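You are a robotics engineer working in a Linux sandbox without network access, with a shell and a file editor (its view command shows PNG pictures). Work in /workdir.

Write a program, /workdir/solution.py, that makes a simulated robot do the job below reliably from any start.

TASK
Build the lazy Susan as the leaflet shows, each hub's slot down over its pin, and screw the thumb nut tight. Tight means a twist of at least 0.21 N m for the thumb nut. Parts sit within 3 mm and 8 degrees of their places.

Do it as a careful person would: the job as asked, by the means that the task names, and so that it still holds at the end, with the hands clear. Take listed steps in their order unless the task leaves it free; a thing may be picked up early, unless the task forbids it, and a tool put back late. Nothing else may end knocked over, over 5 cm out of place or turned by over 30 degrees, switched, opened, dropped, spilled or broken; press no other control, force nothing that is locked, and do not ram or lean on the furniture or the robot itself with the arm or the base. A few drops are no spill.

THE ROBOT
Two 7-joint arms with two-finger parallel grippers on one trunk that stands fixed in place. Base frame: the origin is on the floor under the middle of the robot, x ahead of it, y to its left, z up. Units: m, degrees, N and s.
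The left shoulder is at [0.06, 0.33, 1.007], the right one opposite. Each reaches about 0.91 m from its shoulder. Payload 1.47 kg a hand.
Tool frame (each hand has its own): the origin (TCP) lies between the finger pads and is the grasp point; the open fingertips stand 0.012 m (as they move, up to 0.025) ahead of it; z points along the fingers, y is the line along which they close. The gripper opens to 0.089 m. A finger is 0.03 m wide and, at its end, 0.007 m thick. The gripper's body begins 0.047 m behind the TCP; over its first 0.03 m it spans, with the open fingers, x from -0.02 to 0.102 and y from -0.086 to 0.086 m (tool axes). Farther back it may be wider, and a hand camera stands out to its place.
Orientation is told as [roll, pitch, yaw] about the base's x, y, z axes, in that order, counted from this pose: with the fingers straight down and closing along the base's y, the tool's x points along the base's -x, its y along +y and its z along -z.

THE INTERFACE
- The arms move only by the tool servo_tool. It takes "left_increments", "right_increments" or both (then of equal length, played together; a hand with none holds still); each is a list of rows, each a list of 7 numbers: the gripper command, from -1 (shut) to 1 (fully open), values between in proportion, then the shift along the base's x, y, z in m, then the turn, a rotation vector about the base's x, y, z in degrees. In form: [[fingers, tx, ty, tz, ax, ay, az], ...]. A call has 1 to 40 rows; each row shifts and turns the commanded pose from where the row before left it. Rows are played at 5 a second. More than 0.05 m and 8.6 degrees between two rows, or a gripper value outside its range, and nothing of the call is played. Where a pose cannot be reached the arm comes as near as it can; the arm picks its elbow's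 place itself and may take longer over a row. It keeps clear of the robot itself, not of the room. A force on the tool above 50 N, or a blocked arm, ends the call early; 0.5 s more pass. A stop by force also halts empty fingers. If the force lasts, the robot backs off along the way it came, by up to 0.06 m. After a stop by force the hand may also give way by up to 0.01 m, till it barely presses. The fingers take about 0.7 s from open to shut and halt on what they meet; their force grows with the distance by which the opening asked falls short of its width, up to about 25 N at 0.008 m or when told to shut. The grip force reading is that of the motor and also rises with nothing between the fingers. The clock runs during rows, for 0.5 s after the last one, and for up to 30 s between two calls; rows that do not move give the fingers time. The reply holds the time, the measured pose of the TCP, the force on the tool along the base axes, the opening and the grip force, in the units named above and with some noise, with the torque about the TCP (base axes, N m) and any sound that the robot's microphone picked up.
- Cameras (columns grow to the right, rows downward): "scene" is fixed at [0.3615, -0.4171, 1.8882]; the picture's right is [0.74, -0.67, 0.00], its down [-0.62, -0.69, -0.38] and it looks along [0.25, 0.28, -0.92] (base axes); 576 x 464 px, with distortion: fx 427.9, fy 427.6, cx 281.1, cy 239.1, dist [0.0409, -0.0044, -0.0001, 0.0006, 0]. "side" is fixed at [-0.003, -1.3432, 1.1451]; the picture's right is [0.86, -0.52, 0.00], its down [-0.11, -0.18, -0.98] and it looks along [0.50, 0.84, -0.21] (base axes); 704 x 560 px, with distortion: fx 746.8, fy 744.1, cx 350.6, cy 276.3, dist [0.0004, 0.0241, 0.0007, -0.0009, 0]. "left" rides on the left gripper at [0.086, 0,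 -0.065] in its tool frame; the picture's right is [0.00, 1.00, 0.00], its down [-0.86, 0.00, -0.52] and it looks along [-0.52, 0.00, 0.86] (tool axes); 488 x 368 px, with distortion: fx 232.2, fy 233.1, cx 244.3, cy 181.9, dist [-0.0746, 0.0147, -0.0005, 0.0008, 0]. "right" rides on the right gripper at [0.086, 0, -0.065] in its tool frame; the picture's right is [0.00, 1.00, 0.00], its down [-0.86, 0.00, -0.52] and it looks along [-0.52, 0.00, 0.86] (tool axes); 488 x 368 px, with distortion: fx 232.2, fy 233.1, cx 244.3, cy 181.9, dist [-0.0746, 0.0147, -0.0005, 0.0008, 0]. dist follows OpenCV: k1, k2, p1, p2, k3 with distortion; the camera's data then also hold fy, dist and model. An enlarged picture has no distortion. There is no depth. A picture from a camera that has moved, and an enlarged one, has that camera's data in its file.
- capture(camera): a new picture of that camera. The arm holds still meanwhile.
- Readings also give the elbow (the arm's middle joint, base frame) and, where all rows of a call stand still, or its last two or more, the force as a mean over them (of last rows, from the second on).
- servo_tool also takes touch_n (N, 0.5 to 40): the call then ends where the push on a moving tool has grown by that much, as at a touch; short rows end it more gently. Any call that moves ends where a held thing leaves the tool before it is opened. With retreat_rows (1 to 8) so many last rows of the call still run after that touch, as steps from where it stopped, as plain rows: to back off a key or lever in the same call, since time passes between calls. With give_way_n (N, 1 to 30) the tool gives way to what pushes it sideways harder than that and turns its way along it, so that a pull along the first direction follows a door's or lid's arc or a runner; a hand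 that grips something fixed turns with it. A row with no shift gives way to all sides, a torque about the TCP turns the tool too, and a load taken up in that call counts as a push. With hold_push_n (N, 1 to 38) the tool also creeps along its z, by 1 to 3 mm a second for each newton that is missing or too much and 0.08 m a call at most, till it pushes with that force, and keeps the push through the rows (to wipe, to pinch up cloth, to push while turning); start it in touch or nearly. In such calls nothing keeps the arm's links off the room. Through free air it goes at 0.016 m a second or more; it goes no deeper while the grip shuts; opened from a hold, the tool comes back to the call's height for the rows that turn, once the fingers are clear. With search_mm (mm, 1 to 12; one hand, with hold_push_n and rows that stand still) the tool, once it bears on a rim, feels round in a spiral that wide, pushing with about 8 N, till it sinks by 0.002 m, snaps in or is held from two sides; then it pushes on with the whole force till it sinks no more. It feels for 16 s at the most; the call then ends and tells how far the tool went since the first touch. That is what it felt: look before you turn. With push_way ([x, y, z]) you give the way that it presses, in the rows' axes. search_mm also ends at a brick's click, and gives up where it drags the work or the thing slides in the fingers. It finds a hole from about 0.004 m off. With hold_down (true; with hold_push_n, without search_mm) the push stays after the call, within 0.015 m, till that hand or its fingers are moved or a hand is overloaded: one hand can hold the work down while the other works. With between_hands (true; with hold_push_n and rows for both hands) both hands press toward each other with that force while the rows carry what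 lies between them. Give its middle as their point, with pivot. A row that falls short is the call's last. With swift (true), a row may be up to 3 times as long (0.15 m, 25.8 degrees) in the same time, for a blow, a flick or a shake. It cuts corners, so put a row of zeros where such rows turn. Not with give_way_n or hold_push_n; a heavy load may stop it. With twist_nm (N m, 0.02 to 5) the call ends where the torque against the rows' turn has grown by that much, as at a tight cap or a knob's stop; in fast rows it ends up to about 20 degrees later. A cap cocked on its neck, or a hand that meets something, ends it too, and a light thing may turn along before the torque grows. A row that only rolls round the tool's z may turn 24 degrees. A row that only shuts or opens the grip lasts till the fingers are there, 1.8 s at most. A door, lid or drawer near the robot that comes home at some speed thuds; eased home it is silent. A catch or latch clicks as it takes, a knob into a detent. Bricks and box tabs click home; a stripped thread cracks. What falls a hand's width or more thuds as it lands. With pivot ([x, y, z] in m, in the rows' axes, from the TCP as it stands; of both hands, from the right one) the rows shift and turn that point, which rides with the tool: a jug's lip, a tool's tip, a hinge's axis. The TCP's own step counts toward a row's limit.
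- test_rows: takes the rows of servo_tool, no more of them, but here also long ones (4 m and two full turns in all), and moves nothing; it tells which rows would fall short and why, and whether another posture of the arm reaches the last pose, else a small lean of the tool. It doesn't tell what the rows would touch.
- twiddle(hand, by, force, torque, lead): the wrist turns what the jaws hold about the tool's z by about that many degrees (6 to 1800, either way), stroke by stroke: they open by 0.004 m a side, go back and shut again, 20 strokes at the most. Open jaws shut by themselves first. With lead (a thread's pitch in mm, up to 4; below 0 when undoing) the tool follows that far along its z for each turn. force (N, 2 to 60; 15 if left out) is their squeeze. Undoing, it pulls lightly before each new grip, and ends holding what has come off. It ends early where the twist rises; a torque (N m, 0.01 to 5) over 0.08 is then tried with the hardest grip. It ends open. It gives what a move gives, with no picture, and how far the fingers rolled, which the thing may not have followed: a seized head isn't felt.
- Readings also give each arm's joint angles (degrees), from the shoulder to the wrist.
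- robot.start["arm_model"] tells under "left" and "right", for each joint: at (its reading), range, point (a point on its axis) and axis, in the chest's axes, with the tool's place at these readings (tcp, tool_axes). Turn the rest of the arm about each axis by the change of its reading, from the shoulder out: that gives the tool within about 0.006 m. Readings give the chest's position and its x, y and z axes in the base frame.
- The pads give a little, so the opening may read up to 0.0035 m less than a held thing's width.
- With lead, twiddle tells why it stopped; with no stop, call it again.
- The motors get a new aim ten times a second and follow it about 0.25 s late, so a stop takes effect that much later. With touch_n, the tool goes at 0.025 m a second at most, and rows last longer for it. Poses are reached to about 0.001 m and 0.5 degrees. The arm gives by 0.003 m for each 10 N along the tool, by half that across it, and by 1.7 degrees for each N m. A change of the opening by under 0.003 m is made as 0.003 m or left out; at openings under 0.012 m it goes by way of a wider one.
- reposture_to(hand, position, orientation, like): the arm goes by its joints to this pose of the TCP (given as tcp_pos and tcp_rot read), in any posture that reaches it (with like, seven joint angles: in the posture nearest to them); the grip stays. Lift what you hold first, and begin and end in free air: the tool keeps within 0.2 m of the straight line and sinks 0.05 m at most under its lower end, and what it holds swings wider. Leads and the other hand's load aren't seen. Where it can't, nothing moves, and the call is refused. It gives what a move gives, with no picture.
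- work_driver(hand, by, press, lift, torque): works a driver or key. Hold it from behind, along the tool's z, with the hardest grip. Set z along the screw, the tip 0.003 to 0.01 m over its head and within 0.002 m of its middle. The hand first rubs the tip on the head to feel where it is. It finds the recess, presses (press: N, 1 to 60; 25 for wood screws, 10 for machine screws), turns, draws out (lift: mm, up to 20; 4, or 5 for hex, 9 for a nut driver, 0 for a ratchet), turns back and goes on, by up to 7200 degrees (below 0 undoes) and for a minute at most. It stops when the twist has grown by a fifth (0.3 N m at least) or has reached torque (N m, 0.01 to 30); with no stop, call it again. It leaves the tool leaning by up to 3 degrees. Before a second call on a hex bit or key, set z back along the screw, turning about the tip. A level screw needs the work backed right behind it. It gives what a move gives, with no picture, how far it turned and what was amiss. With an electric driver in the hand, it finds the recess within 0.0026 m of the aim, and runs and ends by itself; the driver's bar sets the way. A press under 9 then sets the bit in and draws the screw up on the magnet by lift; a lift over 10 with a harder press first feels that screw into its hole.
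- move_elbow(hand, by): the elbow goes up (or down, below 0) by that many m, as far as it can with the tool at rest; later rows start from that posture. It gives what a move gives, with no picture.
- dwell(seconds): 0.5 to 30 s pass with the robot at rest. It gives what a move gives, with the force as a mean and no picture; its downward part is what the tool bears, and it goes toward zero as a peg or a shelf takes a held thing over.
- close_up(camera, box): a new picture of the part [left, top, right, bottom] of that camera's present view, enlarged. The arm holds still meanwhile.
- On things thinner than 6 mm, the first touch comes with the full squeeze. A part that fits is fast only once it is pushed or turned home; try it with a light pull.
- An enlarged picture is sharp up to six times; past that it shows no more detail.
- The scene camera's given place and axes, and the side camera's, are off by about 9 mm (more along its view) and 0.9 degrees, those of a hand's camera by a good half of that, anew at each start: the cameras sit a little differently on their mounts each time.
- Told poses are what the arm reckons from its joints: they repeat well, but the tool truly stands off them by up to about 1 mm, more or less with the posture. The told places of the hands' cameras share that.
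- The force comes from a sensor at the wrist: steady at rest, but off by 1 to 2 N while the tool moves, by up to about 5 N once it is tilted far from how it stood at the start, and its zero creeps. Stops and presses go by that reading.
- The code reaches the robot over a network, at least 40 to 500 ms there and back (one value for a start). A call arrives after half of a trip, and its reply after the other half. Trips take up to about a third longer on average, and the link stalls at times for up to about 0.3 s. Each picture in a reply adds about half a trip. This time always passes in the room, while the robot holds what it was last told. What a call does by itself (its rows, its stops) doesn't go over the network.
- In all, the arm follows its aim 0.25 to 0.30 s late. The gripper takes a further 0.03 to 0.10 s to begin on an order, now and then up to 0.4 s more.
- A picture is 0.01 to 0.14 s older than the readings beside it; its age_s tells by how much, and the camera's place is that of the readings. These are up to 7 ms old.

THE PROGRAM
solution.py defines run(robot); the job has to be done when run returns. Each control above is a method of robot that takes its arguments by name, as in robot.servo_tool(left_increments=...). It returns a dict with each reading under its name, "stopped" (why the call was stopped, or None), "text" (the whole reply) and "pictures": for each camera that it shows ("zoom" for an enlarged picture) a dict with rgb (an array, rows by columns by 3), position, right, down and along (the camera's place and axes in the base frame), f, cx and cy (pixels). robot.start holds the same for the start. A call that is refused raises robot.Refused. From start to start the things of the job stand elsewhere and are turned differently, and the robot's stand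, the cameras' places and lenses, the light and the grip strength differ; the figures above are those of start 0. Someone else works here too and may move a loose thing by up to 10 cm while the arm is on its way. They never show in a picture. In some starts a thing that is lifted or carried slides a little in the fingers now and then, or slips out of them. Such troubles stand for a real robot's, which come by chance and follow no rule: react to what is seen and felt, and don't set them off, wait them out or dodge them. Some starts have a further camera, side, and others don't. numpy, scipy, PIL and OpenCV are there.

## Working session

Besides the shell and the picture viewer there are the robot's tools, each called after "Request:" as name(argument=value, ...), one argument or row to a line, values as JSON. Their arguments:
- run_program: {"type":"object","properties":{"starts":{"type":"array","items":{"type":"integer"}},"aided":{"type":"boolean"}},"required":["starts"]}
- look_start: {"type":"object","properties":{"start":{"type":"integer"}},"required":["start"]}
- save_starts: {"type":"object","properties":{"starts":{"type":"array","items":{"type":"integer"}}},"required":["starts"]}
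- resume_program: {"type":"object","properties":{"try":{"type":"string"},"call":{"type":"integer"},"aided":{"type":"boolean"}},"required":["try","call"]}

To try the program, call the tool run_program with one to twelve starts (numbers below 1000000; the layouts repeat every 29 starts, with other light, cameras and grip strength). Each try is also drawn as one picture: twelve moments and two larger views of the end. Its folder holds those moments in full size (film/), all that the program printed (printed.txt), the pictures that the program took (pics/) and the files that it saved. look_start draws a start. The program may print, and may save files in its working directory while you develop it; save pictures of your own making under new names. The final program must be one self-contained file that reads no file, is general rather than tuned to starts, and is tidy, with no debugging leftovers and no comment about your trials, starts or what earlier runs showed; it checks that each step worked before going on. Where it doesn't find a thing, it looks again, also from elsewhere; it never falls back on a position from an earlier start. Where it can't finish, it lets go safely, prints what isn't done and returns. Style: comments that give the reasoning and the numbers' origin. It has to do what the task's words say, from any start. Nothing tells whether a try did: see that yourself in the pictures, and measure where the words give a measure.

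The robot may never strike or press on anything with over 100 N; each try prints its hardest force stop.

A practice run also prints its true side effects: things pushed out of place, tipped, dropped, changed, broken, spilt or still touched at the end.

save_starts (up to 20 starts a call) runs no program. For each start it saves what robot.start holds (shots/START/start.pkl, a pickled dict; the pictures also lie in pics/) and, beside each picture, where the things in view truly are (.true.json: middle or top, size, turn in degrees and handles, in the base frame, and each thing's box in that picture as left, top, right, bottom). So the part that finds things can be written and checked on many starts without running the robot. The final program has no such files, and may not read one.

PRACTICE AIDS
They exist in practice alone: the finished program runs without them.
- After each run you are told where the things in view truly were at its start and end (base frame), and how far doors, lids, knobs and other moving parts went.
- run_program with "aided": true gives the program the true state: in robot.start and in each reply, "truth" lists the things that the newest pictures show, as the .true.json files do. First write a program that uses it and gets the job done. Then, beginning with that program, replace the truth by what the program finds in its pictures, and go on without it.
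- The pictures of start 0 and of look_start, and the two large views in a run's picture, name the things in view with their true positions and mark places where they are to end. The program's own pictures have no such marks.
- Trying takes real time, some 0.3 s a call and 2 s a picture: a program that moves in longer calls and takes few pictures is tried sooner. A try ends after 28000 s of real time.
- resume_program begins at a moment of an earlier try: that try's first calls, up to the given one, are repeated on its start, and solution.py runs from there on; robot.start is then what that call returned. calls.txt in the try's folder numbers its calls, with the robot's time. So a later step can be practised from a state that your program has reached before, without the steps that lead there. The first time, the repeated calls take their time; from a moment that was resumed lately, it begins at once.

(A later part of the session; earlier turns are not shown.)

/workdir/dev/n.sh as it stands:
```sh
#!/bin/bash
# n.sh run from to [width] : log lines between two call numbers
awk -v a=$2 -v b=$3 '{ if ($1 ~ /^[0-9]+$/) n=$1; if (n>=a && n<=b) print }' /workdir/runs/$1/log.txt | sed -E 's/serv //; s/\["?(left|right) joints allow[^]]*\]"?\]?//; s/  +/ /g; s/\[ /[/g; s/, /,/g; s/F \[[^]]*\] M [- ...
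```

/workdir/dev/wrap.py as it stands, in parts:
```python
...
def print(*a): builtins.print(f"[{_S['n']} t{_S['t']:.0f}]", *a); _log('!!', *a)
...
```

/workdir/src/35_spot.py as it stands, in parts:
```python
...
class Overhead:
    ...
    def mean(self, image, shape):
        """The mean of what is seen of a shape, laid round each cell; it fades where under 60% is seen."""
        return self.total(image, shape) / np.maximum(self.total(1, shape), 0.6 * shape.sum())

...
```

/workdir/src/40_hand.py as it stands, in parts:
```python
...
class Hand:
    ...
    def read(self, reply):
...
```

```bash
cd /workdir; for r in runs/065_start* runs/060_start*; do echo -n "$(basename $r): "; grep "~ over" $r/log.txt | awk '{printf "%s:%s ", $3, $4}'; echo; done
```

```text
065_start130: hub:0.9 ring:0.4 shelf:0.3 collar:0.6 hub:0.1 ring:0.5 shelf:0.4 collar:-0.2 plate:1.1 
065_start131: hub:0.6 ring:0.7 shelf:0.2 collar:0.2 hub:0.3 ring:-0.1 shelf:0.2 collar:-0.1 plate:0.7 
065_start132: hub:0.9 ring:-1.0 shelf:-1.2 collar:-1.4 hub:-1.4 ring:0.2 shelf:0.1 collar:0.1 plate:0.6 
065_start133: hub:0.6 ring:0.7 shelf:0.5 collar:3.4 collar:3.3 collar:3.2 collar:3.3 collar:3.6 collar:3.3 collar:3.1 collar:3.1 collar:3.3 collar:3.1 collar:3.3 collar:3.1 collar:3.3 collar:3.0 hub:2.9 ring:2.8 shelf:2.8 collar:-0.3 plate:0.6 
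065_start134: hub:0.5 ring:0.7 shelf:0.2 collar:0.3 hub:0.1 ring:-0.2 shelf:-0.1 collar:-0.5 plate:0.3 
065_start135: hub:1.4 ring:1.1 shelf:0.8 collar:0.7 hub:0.6 ring:0.7 shelf:0.6 collar:0.3 plate:0.9 
065_start136: hub:1.2 ring:0.9 shelf:1.2 collar:0.9 hub:0.4 ring:0.9 shelf:0.5 collar:0.4 plate:1.0 
065_start137: hub:2.2 ring:0.7 shelf:2.0 collar:0.2 hub:0.3 ring:1.7 shelf:0.1 collar:1.3 plate:1.9 
065_start138: hub:0.8 ring:1.0 shelf:0.8 collar:0.6 hub:0.8 ring:0.4 shelf:0.3 collar:0.1 plate:0.9 
065_start139: hub:0.8 ring:0.8 shelf:0.5 collar:0.5 hub:0.1 ring:0.2 shelf:0.2 collar:-0.0 plate:0.9 
065_start140: hub:1.1 ring:1.1 shelf:0.7 collar:0.8 hub:0.5 ring:0.3 shelf:0.2 collar:0.1 plate:0.9 
065_start141: hub:-0.1 ring:0.2 shelf:-0.1 collar:1.1 hub:0.6 ring:0.7 shelf:0.7 collar:-0.5 plate:0.3 
060_start120: hub:1.0 ring:0.4 shelf:0.4 collar:0.2 hub:0.4 ring:0.3 shelf:0.2 collar:0.1 plate:0.6 
060_start121: hub:0.5 ring:0.5 shelf:-0.5 collar:-0.1 hub:-0.5 ring:-0.6 shelf:-0.3 collar:-0.9 plate:-0.3 
060_start122: hub:1.1 ring:0.9 shelf:0.4 collar:0.1 hub:-0.1 ring:0.2 shelf:-0.0 collar:-0.1 plate:0.5 
060_start123: hub:0.7 ring:0.8 shelf:0.4 collar:0.2 hub:0.0 ring:0.2 shelf:0.2 collar:-0.1 plate:0.4 
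060_start124: hub:1.4 ring:0.8 shelf:0.9 collar:0.8 hub:0.5 ring:0.8 shelf:0.6 collar:0.4 plate:0.8 
060_start125: hub:0.6 ring:0.9 shelf:0.6 collar:0.4 hub:0.6 ring:0.0 shelf:0.1 collar:-0.0 plate:0.5 
060_start126: hub:0.2 ring:0.4 shelf:0.1 collar:-0.2 hub:0.3 ring:0.1 shelf:0.0 collar:-0.2 plate:0.2 
060_start127: hub:1.4 ring:1.5 shelf:1.7 collar:0.9 hub:1.0 ring:0.9 shelf:0.5 collar:0.8 plate:1.0 
060_start128: hub:0.6 ring:0.5 shelf:0.4 collar:0.5 hub:0.1 ring:0.2 shelf:-0.1 collar:-0.1 plate:0.3 
060_start129: hub:0.8 ring:0.9 shelf:0.8 collar:0.7 hub:0.3 ring:0.1 shelf:0.1 collar:-0.1 plate:0.9 
```

```bash
cd /workdir; ls runs/065_start133 runs/065_start133/film; cat runs/065_start133/printed.txt; dev/n.sh 065_start133 150 180 200 | cut -c1-200
```

```text
runs/065_start133:
calls.txt
film
film.png
log.txt
pics
printed.txt
rec.pkl
solution.py

runs/065_start133/film:
00_0s.png
01_55s.png
02_98s.png
03_163s.png
04_264s.png
05_376s.png
06_581s.png
07_762s.png
08_939s.png
09_1160s.png
10_1357s.png
11_1624s.png
[193 t430] fit the lower collar: the collar stands 3 mm over its seat
[207 t454] fit the lower collar: the collar stands 3 mm over its seat
[221 t478] fit the lower collar: the collar stands 3 mm over its seat
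[235 t503] fit the lower collar: the collar stands 3 mm over its seat
[249 t528] fit the lower collar: the collar stands 3 mm over its seat
[263 t552] fit the lower collar: the collar stands 3 mm over its seat
[718 t1620] The thumb nut took 0.39 N m.
[718 t1620] The lazy Susan is built.
calls 719 time 1624 cpu 100
150 t338 l 6 [0.7045 -0.0637 1.093 ] az-31 o 0.0334 [33 24 -1 96 4 0 -3] 
151 t339 l 3 [0.7041 -0.0627 1.0788] az-31 o 0.0334 [32 25 -1 97 4 -2 -4] 
 ~ locate_held V152 shelf -> ([0.7149 -0.0692 1.0434] R[0.5 -0.2 -23.5] 0.917)
153 t342 l 4 [0.7649 -0.0991 1.0752] az-31 o 0.0334 [33 40 -2 74 4 7 -2] 
154 t343 l 3 [0.7645 -0.0989 1.0693] az-32 o 0.0334 [32 40 -1 74 4 6 -3] 
155 t348 l 18 [0.7647 -0.0995 1.0227] az-32 o 0.0334 [32 43 0 77 4 0 -4] touch 
156 t356 l 36 [0.7649 -0.0994 0.863 ] az-32 o 0.0334 [30 60 2 76 3 -16 -4] touch ['stop 36 (left hand): the force on the tool changed by as much as was asked; the commanded pose now l']
157 t357 l 3 [0.7649 -0.0994 0.8629] az-32 o 0.0498 [30 60 2 76 3 -16 -4] 
158 t359 l 3 [0.7626 -0.0977 0.8934] az-32 o 0.0498 [30 55 2 79 3 -14 -4] 
159 t361 l 3 [0.7625 -0.0978 0.8931] az-32 o 0.0243 [30 55 2 79 3 -14 -4] 
160 t363 l 6 [0.763 -0.0979 0.8815] az-32 o 0.0243 [30 57 2 78 3 -16 -4] touch ['stop 5 (left hand): the force on the tool changed by as much as was asked; the commanded pose now li']
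 ~ over shelf 0.5
161 t364 l 4 [0.712 -0.0659 0.9112] az-32 o 0.0243 [29 43 3 99 2 -22 -4] 
== fit the lower collar
162 t368 l 13 [0.5507 0.3199 0.8906] az-1 o 0.0243 [10 14 -9 159 -2 -53 3] 
163 t371 r 5 [0.4695 -0.4516 0.8356] az-17 o 0.06 [0 28 -16 166 -2 -74 8] 
 ~ map 164 hub(0.572,-0.328;0.99) ring(0.555,-0.398;0.97) collar(0.551,-0.470;0.89) nut(0.649,-0.448;0.81) pin(0.654,-0.273;0.81) shelf(0.821,-0.438;0.92)
 ~ locate_lying V165 collar -> ([0.5507 -0.4694 0.74 ] 0.963)
166 t376 r 4 [0.5392 -0.4661 0.8001] az-16 o 0.0479 [-2 38 -15 151 -2 -68 10] 
 ~ locate_lying V167 collar -> ([0.5502 -0.4694 0.74 ] 1.000)
168 t378 r 3 [0.5378 -0.4667 0.7881] az-15 o 0.0479 [-3 41 -14 150 -3 -70 11] 
169 t381 r 8 [0.5383 -0.4666 0.7677] az-15 o 0.0479 [-3 46 -14 147 -3 -73 11] touch 
170 t383 r 3 [0.5384 -0.4666 0.7679] az-15 o 0.0319 [-3 46 -14 147 -3 -73 11] 
171 t385 r 6 [0.5382 -0.4667 0.8126] az-15 o 0.0319 [-2 35 -15 152 -4 -67 10] 
172 t389 r 14 [0.697 -0.1309 1.0713] az17 o 0.0319 [19 10 -1 120 6 -10 -5] 
 ~ locate_held V173 collar -> ([0.7083 -0.1267 1.0459] R[-0.4 -0.2 32.8] 0.980)
 ~ locate_pole_top V174 -> ([0.775 -0.1046 1.0076] 0.974)
175 t392 r 4 [0.7632 -0.1087 1.0657] az17 o 0.0319 [19 23 -1 103 5 -5 -4] 
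176 t394 r 3 [0.764 -0.1085 1.0573] az17 o 0.0319 [19 23 -1 103 5 -6 -4] 
177 t395 r 3 [0.7638 -0.108 1.0583] az18 o 0.0319 [18 23 0 103 6 -6 -4] 
178 t400 r 18 [0.7634 -0.1082 1.0117] az18 o 0.0319 [17 27 2 105 5 -12 -5] touch 
179 t406 r 29 [0.7645 -0.1086 0.8847] az18 o 0.0319 [15 43 4 105 3 -28 -4] touch ['stop 29 (right hand): the force on the tool changed by as much as was asked; the commanded pose now ']
180 t408 r 3 [0.7646 -0.1086 0.8847] az18 o 0.0479 [15 43 4 105 3 -28 -4] 
```

```bash
cd /workdir; cat src/40_hand.py; grep -n "~ over" -B3 runs/065_start133/log.txt | cut -c1-230 | tail -42
```

```text
# ---------------------------------------------------------------- arms and hands

class Unfinished(Exception):
    """The job cannot go on; the text tells why."""


class Mishap(Exception):
    """A step went wrong in a way that a new attempt may mend."""


class Slipped(Mishap):
    def __init__(self, kind, place):
        super().__init__(f"the {kind} slipped out of the fingers")
        self.place = place


class Arm:
    """An arm's kinematics, to tell which poses it reaches and in which posture."""

    def __init__(self, start, side):
        model, chest = start["arm_model"][side], np.array(start["chest position"])
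        self.readings, self.limits = np.array(model["at"]), np.array(model["range"])
        self.points, self.directions = np.array(model["point"]) + chest, np.array(model["axis"])
        self.tcp, self.axes = np.array(model["tcp"]) + chest, np.array(model["tool_axes"]).T
        self.shoulder = self.points[0]

    def solve(self, tcp, axes, seed):
        """Joint angles near seed that reach a pose (damped Newton steps), or None."""
        joints = np.array(seed, float)
        for _ in range(60):
            turn, shift, points, directions = np.eye(3), np.zeros(3), [], []
            for point, direction, change in zip(self.points, self.directions, joints - self.readings):
                points.append(turn @ point + shift)
                directions.append(turn @ direction)
                own = about(direction, change)
                turn, shift = turn @ own, shift + turn @ (point - own @ point)
            here = turn @ self.tcp + shift
            error = np.r_[tcp - here, 0.3 * np.radians(turn_of(axes @ (turn @ self.axes).T))]
            if np.linalg.norm(error) < 3e-4:
                return joints
            slopes = np.r_[np.cross(directions, here - points).T, 0.3 * np.transpose(directions)]
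            step = np.degrees(slopes.T @ np.linalg.solve(slopes @ slopes.T + 1e-4 * np.eye(6), error))
            joints = np.clip(joints + step * min(1, 20 / np.abs(step).max()), *(self.limits + [2, -2]).T)
        return None

    def follow(self, joints, poses):
        """The joint angles after rows through poses: the arm, too, takes the least steps of its joints."""
        for pose in poses:
            if joints is not None:
                joints = self.solve(*pose, joints)
        return joints


def line(start, end, point=ORIGIN, step=0.04, turn=8.0):
    """Poses (tcp, axes), one a row, that lead a point of the tool straight from one pose to another."""
    (a, a_axes), (b, b_axes) = start, end
    whole = turn_of(b_axes @ a_axes.T)
    a, b = a + a_axes @ point, b + b_axes @ point
    n = int(max(np.linalg.norm(b - a) / step, np.linalg.norm(whole) / turn)) + 1
    turned = [rotation(np.radians(whole) * (i + 1) / n) @ a_axes for i in range(n)]
    return [(a + (b - a) * (i + 1) / n - axes @ point, axes) for i, axes in enumerate(turned)]


# What a hand holds: its place and axes in the tool frame, and the opening that it was taken with.
Load = namedtuple("Load", "kind place axes width")

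# The robot's [roll, pitch, yaw] count from these tool axes.
FINGERS_DOWN = np.diag([-1.0, 1.0, -1.0])

# Elbow up and the wrist bent forward: from here the arm reaches both the table and the pole's top.
ELBOW_UP = (0, 25, 0, 140, 0, -50, 0)


class Hand:
    """One hand. Each move is reckoned from the pose last read, so a stop leaves no error behind."""

    def __init__(self, robot, side):
        self.robot, self.side, self.sign = robot, side, 1 if side == "left" else -1
        self.arm = Arm(robot.start, side)
        self.home = np.array([0.55, 0.38 * self.sign - 0.06, 0.89])
        self.home_axes = tool(self.facing(self.home))
        self.mount = np.zeros(7)
        self.order = FULL_OPENING
        self.load = None
        self.read(robot.start)

    def read(self, reply):
        self.tcp, self.force, self.moment, self.joints = (
            np.array(reply[f"{self.side}_{name}"]) for name in ("tcp_pos", "ft_force", "moment", "joint angles"))
        self.axes = Rotation.from_euler("xyz", reply[f"{self.side}_tcp_rot"], degrees=True).as_matrix() @ FINGERS_DOWN
        self.opening, self.stopped = reply[f"{self.side}_opening"], reply.get("stopped")
        if self.load and self.opening < self.load.width - 0.004:
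            load, self.load = self.load, None
            raise Slipped(load.kind, self.at(load.place))

    @property
    def pose(self):
        return self.tcp, self.axes

    @property
    def astray(self):
        """Far from ELBOW_UP. Rows that pass near a straight wrist swing the elbow out, and may flip the wrist."""
        return abs(self.joints[2]) > 40 or abs(self.joints[4]) > 90 or self.joints[5] > 20

    def at(self, point):
        """Where a point of the tool frame is."""
        return self.tcp + self.axes @ point

    def facing(self, place):
        """The azimuth from the shoulder to a place: the way of pointing that suits the arm best."""
        return azimuth(place - self.arm.shoulder)

    def reaches(self, tcp, axes, seed=ELBOW_UP):
        """With the elbow bent by 50 degrees, there are some 2 cm to spare."""
        joints = self.arm.solve(tcp, axes, seed)
        return joints is not None and joints[3] > 50

    def play(self, poses, settle=2, **options):
        """Pass through poses, then stand for some rows: the arm runs 0.3 s late and pictures need it at rest."""
        fingers = min(2 * self.order / FULL_OPENING - 1, 1)
        rows = [[fingers, *(b - a), *turn_of(b_axes @ a_axes.T)] for (a, a_axes), (b, b_axes) in zip([self.pose] + poses, poses)]
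        rows += [[fingers, 0, 0, 0, 0, 0, 0]] * settle
        for first in range(0, len(rows), 40):
            self.read(self.robot.servo_tool(**{self.side + "_increments": np.array(rows[first:first + 40]).tolist()}, **options))
            if self.stopped:
                break

    def is_at(self, tcp, axes, within=0.004):
        return np.linalg.norm(self.tcp - tcp) < within and np.linalg.norm(turn_of(axes @ self.axes.T)) < 2

    def go(self, place, axes=None, point=ORIGIN, step=0.04, within=0.004):
        """Bring a point of the tool straight to a place, through free air."""
        axes = self.axes if axes is None else axes
        goal = place - axes @ point, axes
        for _ in range(3):
            self.play(line(self.pose, goal, point, step))
            if not self.stopped and np.linalg.norm(self.tcp - goal[0]) > 0.002:
                self.play([], 2)    # near a straight wrist the arm runs later still
            if self.stopped:
                raise Mishap(f"the {self.side} arm was stopped: {self.stopped}")
            if self.is_at(*goal, within):
                return
            self.lift_elbow()
        raise Mishap(f"the {self.side} arm does not reach {np.round(goal[0], 2)}")

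    def shift(self, by, step=0.04):
        self.go(self.tcp + by, step=step)

    def aim(self, place, axes=None, point=ORIGIN):
        """Like go, but as exactly as the motors' 1 mm steps allow."""
        axes = self.axes if axes is None else axes
        for _ in range(3):
            self.go(place, axes, point, 0.01)
            if np.abs(self.at(point) - place).max() < 0.0006:
                break

    def feel(self, place, force, point=ORIGIN, step=0.003):
        """Bring a point towards a place till the tool is pushed back by force; tell how far it fell short."""
        way = unit(place - self.at(point))
        self.play(line(self.pose, (place - self.axes @ point, self.axes), step=step), touch_n=force)
        return (place - self.at(point)) @ way

    def lift_elbow(self):
        self.read(self.robot.move_elbow(hand=self.side, by=0.3))

    def reposture(self, tcp, axes, seed):
        joints = self.arm.solve(tcp, axes, seed)
        if joints is None:
            raise Mishap(f"the {self.side} arm does not reach {np.round(tcp, 2)}")
        angles = Rotation.from_matrix(axes @ FINGERS_DOWN).as_euler("xyz", degrees=True)
        try:
            self.read(self.robot.reposture_to(hand=self.side, position=tcp.tolist(), orientation=angles.tolist(),
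                                              like=joints.tolist()))
        except self.robot.Refused as refusal:
            raise Mishap(refusal) from refusal

    def set_fingers(self, opening):
        self.order = opening
        self.play([], 3)

    def grasp(self, kind, place, axes, width):
        """Shut on a thing with this place, axes and width. The pads centre it, and give by up to 3.5 mm."""
        self.set_fingers(0)
        if not width - 0.0036 < self.opening < width + 0.002:
            self.set_fingers(width + 0.016)
            raise Mishap(f"the fingers did not shut on the {kind}")
        self.load = Load(kind, self.axes.T @ (place - self.tcp) * [1, 0, 1], self.axes.T @ axes, self.opening)

    def release(self, room=0.016):
        width, self.load = self.load.width, None
        self.set_fingers(width + room)

    def held(self):
        """Place and axes of what the hand holds."""
        return self.at(self.load.place), self.axes @ self.load.axes

    def saw_held(self, place, axes):
        self.load = self.load._replace(place=self.axes.T @ (place - self.tcp), axes=self.axes.T @ axes)

    def picture(self, place, half):
        if place is None:
            return self.robot.capture(camera=self.side)["pictures"][self.side]
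        camera = self.robot.start["pictures"][self.side]
        size = np.array(camera["rgb"].shape[1::-1])
        q = CAMERA_AXES @ (self.axes.T @ (place - self.tcp) - CAMERA_AT - self.mount[:3])
        reach = size * min(half * camera["f"] / q[2] / size[1], 0.45)
        middle = np.clip(camera["f"] * q[:2] / q[2] + [camera["cx"], camera["cy"]], reach, size - reach)
        return self.robot.close_up(camera=self.side, box=np.r_[middle - reach, middle + reach].tolist())["pictures"]["zoom"]

    def look(self, place=None, half=None):
        """The camera's whole picture, or an enlarged one that shows half (m) above and below a place.
        A picture is older than the camera's place that comes with it, so the arm must have been at rest."""
        for creep in (0.0015, 0.0004, 0.0004, 0.0004):
            before, view = self.tcp, View(self.picture(place, half), self.opening, self.mount)
            self.tcp, self.axes = view.tcp, view.tool_axes
            if np.linalg.norm(self.tcp - before) < creep:
                break
        return view
278-253 t535 serv r 8 [ 0.7603 -0.1098  0.8972] az17 F [-0.5, 0.7, 1.1] M -0.11 o 0.0236 [ 16  42   4 107   3 -34  -4] touch ['stopped in row 7 (right hand): the force on the tool changed by as much as was asked; the commanded pos
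279:  ~ over collar 3.3
--
286-260 t547 serv r 3 [ 0.7593 -0.11    0.9061] az17 F [-0.2, 1.0, 0.4] M -0.12 o 0.0475 [ 15  42   4 107   3 -34  -4]  
287-261 t549 serv r 3 [ 0.7591 -0.1101  0.9058] az17 F [-0.4, 0.9, -0.1] M -0.1 o 0.0236 [ 16  41   4 107   3 -34  -4]  
288-262 t550 serv r 6 [ 0.7595 -0.1101  0.8968] az17 F [-0.8, 0.6, 1.1] M -0.11 o 0.0236 [ 15  43   4 107   3 -35  -4] touch ['stopped in row 4 (right hand): the force on the tool changed by as much as was asked; the commanded pos
289:  ~ over collar 3.1
--
293-265 t556 serv r 3 [ 0.7592 -0.1089  0.9157] az17 F [-0.3, 0.8, 0.1] M -0.09 o 0.0475 [ 16  40   3 108   4 -33  -4]  
294-266 t557 serv r 3 [ 0.7592 -0.1089  0.9157] az17 F [-0.5, 1.0, 0.3] M -0.12 o 0.0236 [ 16  40   3 108   4 -33  -4]  
295-267 t559 serv r 8 [ 0.7593 -0.1106  0.897 ] az17 F [-0.4, 0.8, 0.9] M -0.1 o 0.0236 [ 15  43   4 107   3 -35  -4] touch ['stopped in row 6 (right hand): the force on the tool changed by as much as was asked; the commanded pose
296:  ~ over collar 3.3
--
303-274 t572 serv r 3 [ 0.7586 -0.1105  0.9053] az17 F [-0.3, 1.2, 0.1] M -0.14 o 0.0475 [ 15  42   4 108   3 -35  -4]  
304-275 t573 serv r 3 [ 0.7586 -0.1105  0.9053] az17 F [-0.4, 0.6, -0.1] M -0.07 o 0.0243 [ 15  42   4 108   3 -35  -4]  
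305-276 t575 serv r 6 [ 0.7596 -0.1097  0.8964] az17 F [-0.6, 0.6, 0.6] M -0.09 o 0.0243 [ 16  43   3 107   3 -37  -4] touch ['stopped in row 5 (right hand): the force on the tool changed by as much as was asked; the commanded pos
306:  ~ over collar 3.0
--
385-358 t730 serv r 3 [ 0.7601 -0.1077  0.971 ] az11 F [-0.8, 1.2, -0.2] M -0.15 o 0.0593 [ 43  35 -36 105 -27 -18  45]  
386-359 t731 serv r 3 [ 0.7601 -0.1077  0.9707] az11 F [-0.8, 1.1, -0.2] M -0.13 o 0.0239 [ 43  35 -36 105 -27 -18  45]  
387-360 t733 serv r 6 [ 0.7602 -0.1071  0.9614] az11 F [-1.1, 1.2, 0.7] M -0.14 o 0.0239 [ 44  37 -36 105 -26 -20  44] touch ['stopped in row 4 (right hand): the force on the tool changed by as much as was asked; the commanded pos
388:  ~ over hub 2.9
--
412-383 t779 serv r 3 [ 0.7615 -0.1086  0.9785] az17 F [-1.0, 1.1, -0.5] M -0.15 o 0.0578 [ 15  31   4 107   8 -18  -9]  
413-384 t781 serv r 3 [ 0.7615 -0.1087  0.9783] az17 F [-0.9, 1.4, -0.6] M -0.18 o 0.0236 [ 15  31   4 107   8 -18  -9]  
414-385 t783 serv r 6 [ 0.7615 -0.1082  0.9693] az17 F [-1.1, 1.1, 0.7] M -0.14 o 0.0236 [ 15  32   5 107   7 -19  -9] touch ['stopped in row 5 (right hand): the force on the tool changed by as much as was asked; the commanded pos
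415:  ~ over ring 2.8
--
438-407 t828 serv r 3 [ 0.762  -0.1086  1.0107] az17 F [-0.8, 1.0, -0.5] M -0.12 o 0.049 [ 18  27  -1 106  -1 -13   1]  
439-408 t830 serv r 3 [ 0.762  -0.1086  1.0104] az17 F [-1.0, 0.9, -0.5] M -0.11 o 0.0243 [ 18  27  -1 106  -1 -13   1]  
440-409 t832 serv r 6 [ 0.7621 -0.1085  0.9994] az17 F [-0.9, 0.9, 0.5] M -0.1 o 0.0243 [ 18  28  -1 106  -1 -15   1] touch ['stopped in row 4 (right hand): the force on the tool changed by as much as was asked; the commanded pose
441:  ~ over shelf 2.8
--
467-434 t879 serv l 3 [ 0.7625 -0.0979  1.023 ] az-31 F [-2.0, 1.2, 0.6] M -0.01 o 0.0475 [34 42 -2 78 10 -1 -8]  
468-435 t881 serv l 3 [ 0.7625 -0.0979  1.0228] az-31 F [-2.0, 0.9, 0.7] M 0.02 o 0.0236 [34 42 -2 78 10 -1 -8]  
469-436 t883 serv l 6 [ 0.7631 -0.0977  1.0102] az-31 F [-1.9, 1.2, 1.7] M 0.0 o 0.0236 [33 44 -1 79 10 -3 -8] touch ['stopped in row 5 (left hand): the force on the tool changed by as much as was asked; the commanded pose now li'
470:  ~ over collar -0.3
--
491-456 t922 serv l 3 [ 0.7631 -0.098   1.0561] az-31 F [-1.6, 1.8, 0.7] M -0.12 o 0.0695 [ 36  41  -6  75  16   4 -12]  
492-457 t924 serv l 3 [ 0.7631 -0.0981  1.0557] az-31 F [-1.5, 1.7, 0.9] M -0.11 o 0.0243 [ 36  41  -6  75  16   4 -12]  
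493-458 t926 serv l 6 [ 0.7632 -0.0978  1.0443] az-31 F [-2.2, 1.3, 1.7] M -0.04 o 0.0243 [ 36  41  -4  76  16   2 -13] touch ['stopped in row 5 (left hand): the force on the tool changed by as much as was asked; the commanded pos
494:  ~ over plate 0.6
```

```bash
cd /workdir; for r in runs/065_start* runs/060_start*; do echo -n "$(basename $r): "; grep -B1 "~ over" $r/log.txt | awk '/serv/{h=$4} /~ over/{printf "%s%s:%s ", h, substr($3,1,1), $4}'; echo; done; grep -n "calibrate_on_base" runs/065_start133/log.txt | cut -c1-250;  grep -n "calibrate_on_base" runs/065_start130/log.txt | cut -c1-250; grep -n "calibrate_on_base" runs/065_start137/log.txt | cut -c1-250
```

```text
065_start130: lh:0.9 rr:0.4 rs:0.3 lc:0.6 rh:0.1 lr:0.5 ls:0.4 rc:-0.2 lp:1.1 
065_start131: rh:0.6 lr:0.7 rs:0.2 rc:0.2 lh:0.3 rr:-0.1 ls:0.2 lc:-0.1 lp:0.7 
065_start132: lh:0.9 rr:-1.0 rs:-1.2 rc:-1.4 rh:-1.4 lr:0.2 ls:0.1 lc:0.1 lp:0.6 
065_start133: lh:0.6 lr:0.7 ls:0.5 rc:3.4 rc:3.3 rc:3.2 rc:3.3 rc:3.6 rc:3.3 rc:3.1 rc:3.1 rc:3.3 rc:3.1 rc:3.3 rc:3.1 rc:3.3 rc:3.0 rh:2.9 rr:2.8 rs:2.8 lc:-0.3 lp:0.6 
065_start134: rh:0.5 rr:0.7 ls:0.2 rc:0.3 lh:0.1 lr:-0.2 rs:-0.1 lc:-0.5 lp:0.3 
065_start135: rh:1.4 lr:1.1 ls:0.8 lc:0.7 lh:0.6 rr:0.7 rs:0.6 rc:0.3 lp:0.9 
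065_start136: rh:1.2 lr:0.9 rs:1.2 rc:0.9 lh:0.4 rr:0.9 ls:0.5 lc:0.4 lp:1.0 
065_start137: lh:2.2 rr:0.7 ls:2.0 rc:0.2 rh:0.3 lr:1.7 rs:0.1 lc:1.3 lp:1.9 
065_start138: lh:0.8 rr:1.0 ls:0.8 rc:0.6 rh:0.8 lr:0.4 rs:0.3 lc:0.1 lp:0.9 
065_start139: rh:0.8 rr:0.8 rs:0.5 rc:0.5 lh:0.1 lr:0.2 ls:0.2 lc:-0.0 lp:0.9 
065_start140: rh:1.1 rr:1.1 ls:0.7 lc:0.8 lh:0.5 lr:0.3 rs:0.2 rc:0.1 lp:0.9 
065_start141: lh:-0.1 lr:0.2 ls:-0.1 rc:1.1 rh:0.6 rr:0.7 rs:0.7 lc:-0.5 lp:0.3 
060_start120: rh:1.0 rr:0.4 rs:0.4 rc:0.2 lh:0.4 lr:0.3 ls:0.2 lc:0.1 lp:0.6 
060_start121: rh:0.5 rr:0.5 ls:-0.5 rc:-0.1 lh:-0.5 lr:-0.6 rs:-0.3 lc:-0.9 lp:-0.3 
060_start122: rh:1.1 lr:0.9 ls:0.4 lc:0.1 lh:-0.1 rr:0.2 rs:-0.0 rc:-0.1 lp:0.5 
060_start123: rh:0.7 rr:0.8 ls:0.4 lc:0.2 lh:0.0 lr:0.2 rs:0.2 rc:-0.1 lp:0.4 
060_start124: rh:1.4 lr:0.8 ls:0.9 lc:0.8 lh:0.5 rr:0.8 rs:0.6 rc:0.4 lp:0.8 
060_start125: lh:0.6 lr:0.9 ls:0.6 rc:0.4 rh:0.6 rr:0.0 rs:0.1 lc:-0.0 lp:0.5 
060_start126: lh:0.2 lr:0.4 ls:0.1 lc:-0.2 rh:0.3 rr:0.1 rs:0.0 rc:-0.2 lp:0.2 
060_start127: lh:1.4 rr:1.5 rs:1.7 lc:0.9 rh:1.0 lr:0.9 ls:0.5 rc:0.8 lp:1.0 
060_start128: lh:0.6 lr:0.5 ls:0.4 lc:0.5 rh:0.1 rr:0.2 rs:-0.1 rc:-0.1 lp:0.3 
060_start129: lh:0.8 lr:0.9 ls:0.8 lc:0.7 rh:0.3 rr:0.1 rs:0.1 rc:-0.1 lp:0.9 
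20:  ~ calibrate_on_base (V13 V15 V17)  -> ([-0.0017 -0.0071  0.0017 -0.0016 -0.0036 -0.0111  0.0015] [ 0.7742 -0.1045  0.7838] -6.869 0.953)
29:  ~ calibrate_on_base (V20 V22 V24)  -> ([ 0.001  -0.0027  0.0067  0.006  -0.0054  0.0013  0.0004] [ 0.7744 -0.1053  0.7825] -7.121 0.944)
20:  ~ calibrate_on_base (V13 V15 V17)  -> ([-0.0037 -0.0018  0.0017 -0.0005 -0.0005 -0.0062  0.    ] [ 0.7525 -0.0824  0.7815] -2.028 0.907)
30:  ~ calibrate_on_base (V20 V23 V25)  -> ([-0.0024  0.0054  0.0042  0.0055 -0.0049  0.0034  0.0009] [ 0.7537 -0.0829  0.7826] -2.035 0.907)
20:  ~ calibrate_on_base (V13 V15 V17)  -> ([-0.0006  0.0011  0.0048 -0.0017 -0.0038  0.0085  0.0006] [ 0.8031 -0.1059  0.7819] 2.234 0.920)
29:  ~ calibrate_on_base (V20 V22 V24)  -> ([ 0.0001 -0.0037  0.0016 -0.0005 -0.0106  0.0038  0.0016] [ 0.8033 -0.1052  0.7833] 2.370 0.868)
```

```bash
cd /workdir; ls runs | head -80 | tr '\n' ' '; echo; for r in runs/05*_start* runs/04*_start*; do if [ -f $r/log.txt ] && grep -q "~ over" $r/log.txt; then echo -n "$(basename $r): "; grep -B1 "~ over" $r/log.txt | awk '/serv/{h=$4} /~ over/{printf "%s%s:%s ", h, substr($3,1,1), $4}'; echo; fi; done
```

```text
003_start7 004_start7 005_start7 006_start7 007_start7 008_start7 009_start7 010_start7 011_start7 012_start7 013_start7 014_start7 015_start7 016_start7 017_start7 018_start7 019_start7 020_start7 021_start7 022_start7 023_start7 024_start7 025_start7 026_start7 027_start7 028_start7 029_start0 029_start12 029_start21 029_start3 030_start0 030_start12 030_start16 030_start21 030_start26 030_start3 030_start5 030_start9 031_start1 031_start2 031_start4 031_start6 032_start11 032_start13 032_start6 032_start8 033_start0 033_start10 033_start11 033_start12 033_start13 033_start14 033_start3 033_start5 033_start7 033_start9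 034_start11 034_start15 034_start17 034_start18 034_start5 034_start7 036_start11 037_start1 037_start16 037_start19 037_start2 037_start20 037_start21 037_start22 037_start23 037_start24 037_start25 037_start4 037_start8 038_start2 038_start21 039_start16 040_start21 040_start23 
055_start110: rh:1.7 rr:1.7 rs:1.5 rc:1.4 lh:-0.0 lr:0.3 ls:-0.2 lc:-0.4 lp:0.4 
055_start112: lh:0.4 lr:0.5 ls:0.4 rc:0.2 rh:-0.3 rr:-0.1 rs:-0.4 lc:-0.3 lp:0.4 
055_start113: lh:0.3 rr:1.3 ls:0.5 lc:0.3 rh:0.8 rr:0.8 rs:0.6 rc:0.6 lp:0.5 
059_start105: rh:0.3 rr:0.4 rs:0.3 rc:-0.2 lh:0.3 lr:0.1 ls:0.1 lc:-0.1 lp:0.7 
040_start21: lh:-0.5 rr:0.8 ls:-0.9 rc:0.4 rh:0.3 lr:-0.9 rs:-0.1 lc:-1.3 lp:-0.6 
040_start23: rh:0.3 rr:0.3 rs:0.2 rc:0.0 lh:0.3 lr:0.5 ls:0.2 lc:0.1 lp:0.7 
040_start25: rh:0.0 lr:1.2 rs:-0.2 rc:-0.3 lh:0.5 rr:-0.8 ls:0.6 lc:0.5 lp:1.1 
040_start26: lh:0.6 rr:0.7 ls:0.6 lc:0.2 rh:0.3 lr:-0.0 rs:0.3 rc:0.2 lp:0.5 
040_start27: rh:0.5 rr:0.4 rs:0.2 rc:0.2 lh:0.2 lr:0.2 ls:0.1 lc:-0.1 lp:0.5 
040_start28: rh:0.5 lr:0.8 rs:0.1 rc:0.1 lh:0.4 rr:-0.1 ls:0.2 lc:0.1 lp:0.7 
040_start31: lh:1.1 rr:1.2 ls:0.8 rc:1.0 rh:0.7 lr:0.5 rs:0.7 lc:0.4 lp:0.8 
040_start48: rh:0.2 lr:-1.0 ls:-1.0 lc:-1.0 lh:-1.4 rr:-0.4 rs:-0.5 rc:-0.6 lp:-0.8 
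040_start51: lh:0.4 rr:0.5 ls:0.4 rc:0.2 rh:0.0 lr:-0.3 rs:-0.3 lc:-0.3 lp:0.4 
044_start100: lh:0.3 lr:0.2 ls:-0.0 rc:0.1 rh:-0.3 rr:-0.2 rs:-0.1 lc:-0.6 lp:0.1 
045_start101: lh:0.8 rr:1.4 rs:1.4 lc:0.6 rh:1.0 lr:0.4 ls:0.3 rc:0.5 lp:0.7 
045_start102: rh:0.5 lr:0.7 rs:-0.2 rc:-0.3 lh:0.1 rr:-0.6 ls:-0.0 lc:-0.0 lp:0.5 
045_start103: lh:0.9 rr:0.3 rs:-0.2 rc:0.1 rh:0.1 lr:0.3 ls:0.1 lc:-0.3 lp:0.7 
045_start104: lh:0.5 lr:0.4 ls:0.4 rc:1.1 rh:0.4 rr:0.5 rs:0.3 lc:-0.3 lp:0.5 
045_start105: rh:0.2 lr:0.6 ls:0.6 rc:0.1 lh:0.2 rr:-0.1 rs:-0.5 lc:0.1 lp:0.9 
045_start106: rh:0.8 lr:-0.2 ls:-0.4 lc:-0.5 lh:-0.7 rr:0.0 rs:-0.0 rc:0.1 lp:-0.7 
045_start107: rh:1.0 rr:0.9 rs:0.9 rc:0.5 lh:0.2 lr:0.3 ls:0.1 lc:-0.1 lp:0.6 
045_start108: lh:1.1 rr:-0.2 ls:1.0 rc:-0.3 rh:-0.8 lr:0.5 rs:-0.9 lc:0.2 lp:1.0 
045_start109: lh:0.9 rr:0.4 ls:0.6 rc:0.1 rh:-0.3 lr:0.3 rs:-0.4 lc:-0.3 lp:0.5 
045_start110: rh:1.6 rr:1.6 rs:1.6 rc:1.4 lh:-0.0 lr:0.2 ls:-0.3 lc:-0.2 lp:0.4 
045_start111: rh:0.5 rr:0.2 ls:0.6 lc:0.6 lh:0.2 lr:0.4 rs:-0.4 rc:-0.7 lp:0.8 
045_start99: lh:0.4 lr:0.7 ls:0.2 lc:0.4 rh:0.5 rr:0.5 rs:0.5 rc:0.5 lp:0.3 
```

```bash
cd /workdir; cat > dev/bias.py <<'E'
import glob,re,numpy as np
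X=[]
for r in sorted(glob.glob('runs/0[456]*_start*')):
    try: L=open(r+'/log.txt').read().splitlines()
    except: continue
    cal=[l for l in L if 'calibrate_on_base' in l]
    if len(cal)!=2: continue
    z={}
    for h,l in zip('rl',cal):
        m=re.findall(r'\[([^\]]*)\]',l.split('->')[1]); z[h]=(float(m[1].split()[2])-0.782)*1000
    o={'r':[],'l':[]}; h=None
    for l in L:
        if ' serv ' in l: h=l.split()[3]
        if '~ over' in l: o[h].append(float(l.split()[3]))
    for h in 'rl':
        if o[h]: X.append((z[h],np.median(o[h]),min(o[h]),max(o[h]),r+h))
A=np.array([x[:4] for x in X])
print(len(A),np.corrcoef(A[:,0],A[:,1])[0,1],np.polyfit(A[:,0],A[:,1],1),A[:,1].std(),(A[:,1]-A[:,0]).std(),(A[:,1]-A[:,0]).mean())
print('min/max corrected',(A[:,2]-A[:,0]).min(),(A[:,3]-A[:,0]).max())
for x in sorted(X,key=lambda x:x[1])[:6]+sorted(X,key=lambda x:x[1])[-6:]: print(np.round(x[:4],1),x[4])
E
python3 dev/bias.py; grep -n "def calibrate_on_base" -A22 src/30_locate.py; grep -n "SOCKET_TOP" src/*.py
```

```text
94 0.7073738821263647 [0.81921998 0.323094  ] 0.5811610212662264 0.4206855003165029 0.3111702127659919
min/max corrected -1.099999999999934 1.800000000000023
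[-1.3 -1.3 -1.4 -1. ] runs/065_start132r
[-0.6 -1.  -1.4 -0.8] runs/040_start48l
[-0.6 -0.9 -1.3 -0.5] runs/040_start21l
[-0.6 -0.6 -0.9 -0.2] runs/045_start108r
[-0.1 -0.5 -0.7 -0.2] runs/045_start106l
[-0.1 -0.5 -0.9 -0.3] runs/060_start121l
[0.4 1.2 0.5 1.4] runs/045_start101r
[0.3 1.2 0.8 1.7] runs/060_start127r
[0.4 1.6 1.4 1.6] runs/045_start110r
[0.3 1.6 1.4 1.7] runs/055_start110r
[1.3 1.9 1.3 2.2] runs/065_start137l
[1.8 3.2 2.8 3.6] runs/065_start133r
49:def calibrate_on_base(views, socket, yaw):
50-    """The camera's mount and the socket's place and yaw, from pictures of it from several sides."""
51-    def model(x, view):
52-        view.set_mount(x[:7])
53-        return [finger_outline(view), base_outline(x[7:10], np.degrees(x[10]))]
54-
55-    mount, _ = calibrate_on_fingers(views)
56-    for view in views:
57-        view.set_mount(mount)
58-    socket, yaw, _ = max((locate_base(view, socket, yaw) for view in views), key=lambda fit: fit[2])
59-    x, shares = locate(views, model, [np.r_[mount, socket, np.radians(yaw)]],
60-                       [0.005] * 3 + [0.015] * 3 + [0.002, 0.01, 0.01, 0.0006, 0.05], 0.015, 0.0015)
61-    return x[:7], x[7:10], np.degrees(x[10]), shares.min()
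62-
63-
64-def top_face(kind, foot):
65-    part = ROUND[kind]
66-    return placed(join(arc(part.radius, part.height - 0.0003, 48), arc(part.bore, part.height - part.bevel, 32)), foot)
67-
68-
69-def locate_lying(view, kind, foot):
70-    """A round part that stands level. It stands at foot's height unless another one fits clearly better,
71-    as when it has come down on something's edge."""
src/00_head.py:19:SOCKET_TOP, SOCKET_R = TABLE + 0.042, 0.0189
src/30_locate.py:18:    board = rectangle(BASE_HALF, BASE_HALF, BASE_TOP - SOCKET_TOP, 12)
src/30_locate.py:40:        return [base_outline(at_height(x, SOCKET_TOP), np.degrees(x[2]))]
src/30_locate.py:46:    return at_height(x, SOCKET_TOP), np.degrees(x[2]), share
src/35_spot.py:129:    return chart.peaks("base", score * socket, 0.45, 0.2, BASE_TOP - SOCKET_TOP, yaws)
src/45_bench.py:78:        return [board, drum(self.socket, SOCKET_R, TABLE, SOCKET_TOP), *[b._replace(centre=self.socket) for b in self.stack]]
src/50_job.py:123:        board = np.mgrid[-1:1:12j, -1:1:12j, 0:1].reshape(3, -1).T * BASE_HALF + (BASE_TOP - SOCKET_TOP - 0.005) * UP
src/50_job.py:145:        bench.socket = at_height(hand.at(point), SOCKET_TOP)
src/50_job.py:782:            seat = SOCKET_TOP + height - HUB_DROP
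src/50_job.py:786:        yield "fit the pivot plate", partial(self.slide_on, "plate", SOCKET_TOP + POLE_LENGTH)
```

```bash
cd /workdir; cat runs/065_start132/printed.txt; grep -n "twist\|~ " runs/065_start132/log.txt | tail -20 | cut -c1-150; tail -42 runs/065_start132/log.txt | cut -c1-150
```

```text
[47 t100] stand the pole in the base: the tang and the socket are not to be seen
[647 t1358] The thumb nut took 0.25 N m.
[647 t1358] The lazy Susan is built.
calls 649 time 1363 cpu 116
352:  ~ locate_lying V339 shelf -> ([0.7553 0.2239 0.74  ] 0.887)
360:  ~ locate_held V347 shelf -> ([ 0.735  -0.076   1.0426] R[  0.1   0.1 -22.7] 0.896)
373:  ~ over shelf 0.1
378:  ~ map 363 plate(0.699,0.416;0.98) collar(0.557,0.267;0.90)
379:  ~ locate_lying V364 collar -> ([0.5576 0.2681 0.74  ] 0.875)
381:  ~ locate_lying V366 collar -> ([0.5575 0.2682 0.74  ] 0.700)
388:  ~ locate_held V373 collar -> ([ 0.7344 -0.0765  1.0425] R[ -0.4  -0.2 -23.6] 0.940)
389:  ~ locate_pole_top V374  -> ([ 0.7958 -0.1121  1.007 ] 0.934)
399:  ~ over collar 0.1
404:  ~ map 387 plate(0.699,0.417;0.99)
405:  ~ locate_lying V388 plate -> ([0.699  0.4176 0.74  ] 1.000)
407:  ~ locate_lying V390 plate -> ([0.6989 0.4174 0.74  ] 1.000)
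414:  ~ locate_held V397 plate -> ([ 0.7361 -0.0759  1.042 ] R[  0.2   0.  -39.4] 0.907)
415:  ~ locate_pole_top V398  -> ([ 0.7958 -0.1122  1.007 ] 0.934)
424:  ~ over plate 0.6
429:  ~ map 410 nut(0.606,-0.526;0.81)
430:  ~ locate_lying V411 nut -> ([ 0.6058 -0.5256  0.74  ] 0.772)
432:  ~ locate_lying V413 nut -> ([ 0.6063 -0.5258  0.74  ] 0.810)
440:  ~ locate_held V421 nut -> ([ 0.7448 -0.1584  1.0387] R[ 0.2  0.3 61.6] 0.923)
441:  ~ locate_pole_top V422  -> ([ 0.7947 -0.1115  1.0064] 0.870)
610 t1280 serv r 7 [ 0.7848 -0.1104  1.0435] az-6 F [0.9, 0.0, 0.8] M -0.15 o 0.0317 [ 33  46  -2  82  59 -45 -42]  
611 t1282 serv r 3 [ 0.7848 -0.1104  1.0436] az-6 F [1.0, 0.7, 0.4] M -0.14 o 0.0616 [ 33  46  -2  82  59 -45 -42]  
612 t1285 serv r 13 [ 0.7878 -0.1187  1.0432] az42 F [0.9, -0.3, 1.6] M 0.09 o 0.0616 [-24  54  40  83 -73 -29  29]  
613 t1286 serv r 3 [ 0.7879 -0.1185  1.0432] az42 F [0.7, -0.5, 1.8] M 0.09 o 0.0311 [-24  54  40  83 -73 -29  29]  
614 t1289 serv r 7 [ 0.7861 -0.1165  1.043 ] az30 F [1.0, 0.0, 1.6] M 0.07 o 0.0311 [-12  42  27  98 -29 -37   3]  
615 t1291 serv r 7 [ 0.7855 -0.1146  1.0427] az18 F [0.9, -0.1, 1.1] M 0.04 o 0.0311 [  5  38  16 102   2 -41 -11]  
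616 t1293 serv r 7 [ 0.7851 -0.1122  1.0423] az6 F [0.7, 0.0, 0.8] M -0.04 o 0.0308 [ 20  40   7  97  30 -43 -24]  
617 t1295 serv r 7 [ 0.7853 -0.111   1.0426] az-6 F [0.8, -0.1, 0.5] M -0.12 o 0.0308 [ 32  46   0  83  58 -45 -42]  
618 t1297 serv r 3 [ 0.7849 -0.1102  1.043 ] az-6 F [0.6, 0.5, 0.4] M -0.12 o 0.0608 [ 32  46   0  83  58 -45 -42]  
619 t1300 serv r 13 [ 0.7879 -0.1183  1.0434] az41 F [0.3, -0.3, 1.8] M 0.04 o 0.0608 [-25  54  42  84 -71 -28  26]  
620 t1302 serv r 3 [ 0.7879 -0.1184  1.0434] az41 F [0.4, -0.3, 1.8] M 0.05 o 0.0317 [-25  54  42  84 -72 -28  26]  
621 t1304 serv r 7 [ 0.7865 -0.1165  1.043 ] az30 F [0.9, 0.4, 1.5] M 0.04 o 0.0317 [-12  42  28  98 -30 -36   3]  
622 t1306 serv r 7 [ 0.7858 -0.1147  1.0427] az18 F [0.5, 0.1, 1.2] M 0.03 o 0.0317 [  5  38  16 102   1 -41 -11]  
623 t1308 serv r 7 [ 0.7854 -0.1127  1.0426] az6 F [0.6, 0.2, 0.9] M -0.01 o 0.0317 [ 20  39   7  97  30 -43 -25]  
624 t1310 serv r 7 [ 0.7851 -0.1112  1.0425] az-6 F [0.3, 0.0, 0.3] M 0.0 o 0.0317 [ 32  46   0  82  59 -46 -43]  
625 t1312 serv r 3 [ 0.7851 -0.1108  1.0426] az-6 F [0.5, 0.6, 0.5] M -0.12 o 0.0616 [ 32  46   0  82  59 -46 -43]  
626 t1315 serv r 13 [ 0.7873 -0.1184  1.0439] az42 F [0.6, -0.6, 1.5] M 0.11 o 0.0616 [-26  55  42  83 -74 -28  29]  
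627 t1316 serv r 3 [ 0.7874 -0.1185  1.0439] az42 F [0.8, -0.4, 1.8] M 0.08 o 0.0311 [-26  55  42  83 -74 -28  29]  
628 t1319 serv r 7 [ 0.7861 -0.1161  1.0437] az30 F [1.0, -0.3, 2.0] M 0.21 o 0.0308 [-11  42  26  98 -29 -37   4]  
629 t1321 serv r 7 [ 0.7855 -0.1142  1.0433] az18 F [0.9, 0.0, 1.4] M 0.28 o 0.0308 [  5  38  15 102   0 -41  -9]  
630 t1323 serv r 7 [ 0.7852 -0.1121  1.043 ] az6 F [1.8, 0.5, 1.0] M 0.2 o 0.0317 [ 21  39   6  97  30 -43 -24]  
631 t1325 serv r 7 [ 0.7852 -0.1104  1.0433] az-6 F [1.6, 0.3, 0.4] M 0.06 o 0.0317 [ 33  46  -2  82  60 -45 -42]  
632 t1327 serv r 3 [ 0.7852 -0.1104  1.0433] az-6 F [0.5, 0.8, 0.3] M -0.16 o 0.0612 [ 33  46  -2  82  60 -45 -42]  
633 t1330 serv r 13 [ 0.7873 -0.1182  1.0431] az41 F [0.5, -0.4, 1.8] M 0.07 o 0.0612 [-25  54  40  84 -73 -29  28]  
634 t1332 serv r 3 [ 0.7873 -0.1181  1.0433] az41 F [0.6, -0.4, 1.6] M 0.08 o 0.0311 [-25  54  40  84 -73 -29  28]  
635 t1334 serv r 7 [ 0.7856 -0.1159  1.0432] az30 F [1.6, 0.2, 4.1] M 0.3 o 0.0317 [-10  42  25  98 -30 -37   5]  
636 t1336 serv r 7 [ 0.7855 -0.1146  1.0425] az17 F [1.5, 0.0, 1.9] M 0.09 o 0.0308 [  7  38  13 102   2 -41 -10]  
637 t1338 serv r 7 [ 0.7849 -0.1124  1.0426] az7 F [1.8, 0.3, 0.8] M 0.28 o 0.0311 [ 21  39   5  98  28 -42 -22]  
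638 t1340 serv r 7 [ 0.7852 -0.1101  1.0423] az-6 F [1.5, 0.1, 0.5] M 0.12 o 0.0317 [ 34  46  -2  82  59 -45 -41]  
639 t1341 serv r 3 [ 0.7852 -0.11    1.0423] az-7 F [0.5, 0.5, 0.2] M -0.1 o 0.0612 [ 34  47  -3  82  60 -45 -42]  
640 t1345 serv r 13 [ 0.7869 -0.1185  1.0437] az41 F [0.5, -0.5, 1.7] M 0.08 o 0.0612 [-25  54  41  84 -73 -28  28]  
641 t1346 serv r 3 [ 0.7869 -0.1186  1.0437] az41 F [0.3, -0.4, 1.9] M 0.04 o 0.0308 [-25  54  41  84 -73 -28  28]  
642 t1348 serv r 7 [ 0.7855 -0.1164  1.0433] az30 F [0.7, -0.4, 4.0] M 0.31 o 0.0317 [-12  42  28  99 -29 -37   2]  
643 t1351 serv r 7 [ 0.7853 -0.1143  1.043 ] az18 F [1.5, 0.1, 1.8] M 0.05 o 0.0311 [  5  38  16 102   2 -41 -11]  
644 t1353 serv r 7 [ 0.7846 -0.1121  1.0429] az6 F [2.0, -0.1, 0.9] M 0.33 o 0.0311 [ 20  39   7  97  29 -43 -24]  
645 t1355 serv r 7 [ 0.7849 -0.1103  1.0429] az-6 F [1.7, 0.2, 0.4] M 0.12 o 0.0317 [ 32  46   0  82  58 -46 -42]  
646 t1356 serv r 3 [ 0.7846 -0.1105  1.0429] az-7 F [0.4, 0.7, 0.6] M -0.13 o 0.0605 [ 32  46   0  82  59 -46 -43]  
647 t1358 serv r 4 [ 0.7244 -0.1038  1.0731] az-7 F [0.8, 0.6, 0.4] M -0.11 o 0.0605 [ 34  35   2  96  60 -51 -42]  
!! The thumb nut took 0.25 N m.
!! The lazy Susan is built.
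648 t1359 serv r 3 [ 0.7247 -0.1039  1.0878] az-6 F [0.6, 0.6, 0.6] M -0.12 o 0.0605 [ 35  34   2  95  62 -50 -45]  
649 t1363 serv r 13 [ 0.5497 -0.4407  0.8897] az-13 F [0.5, 0.6, 0.3] M -0.11 o 0.0605 [ -5  16  -9 157  -2 -53   3]  
```

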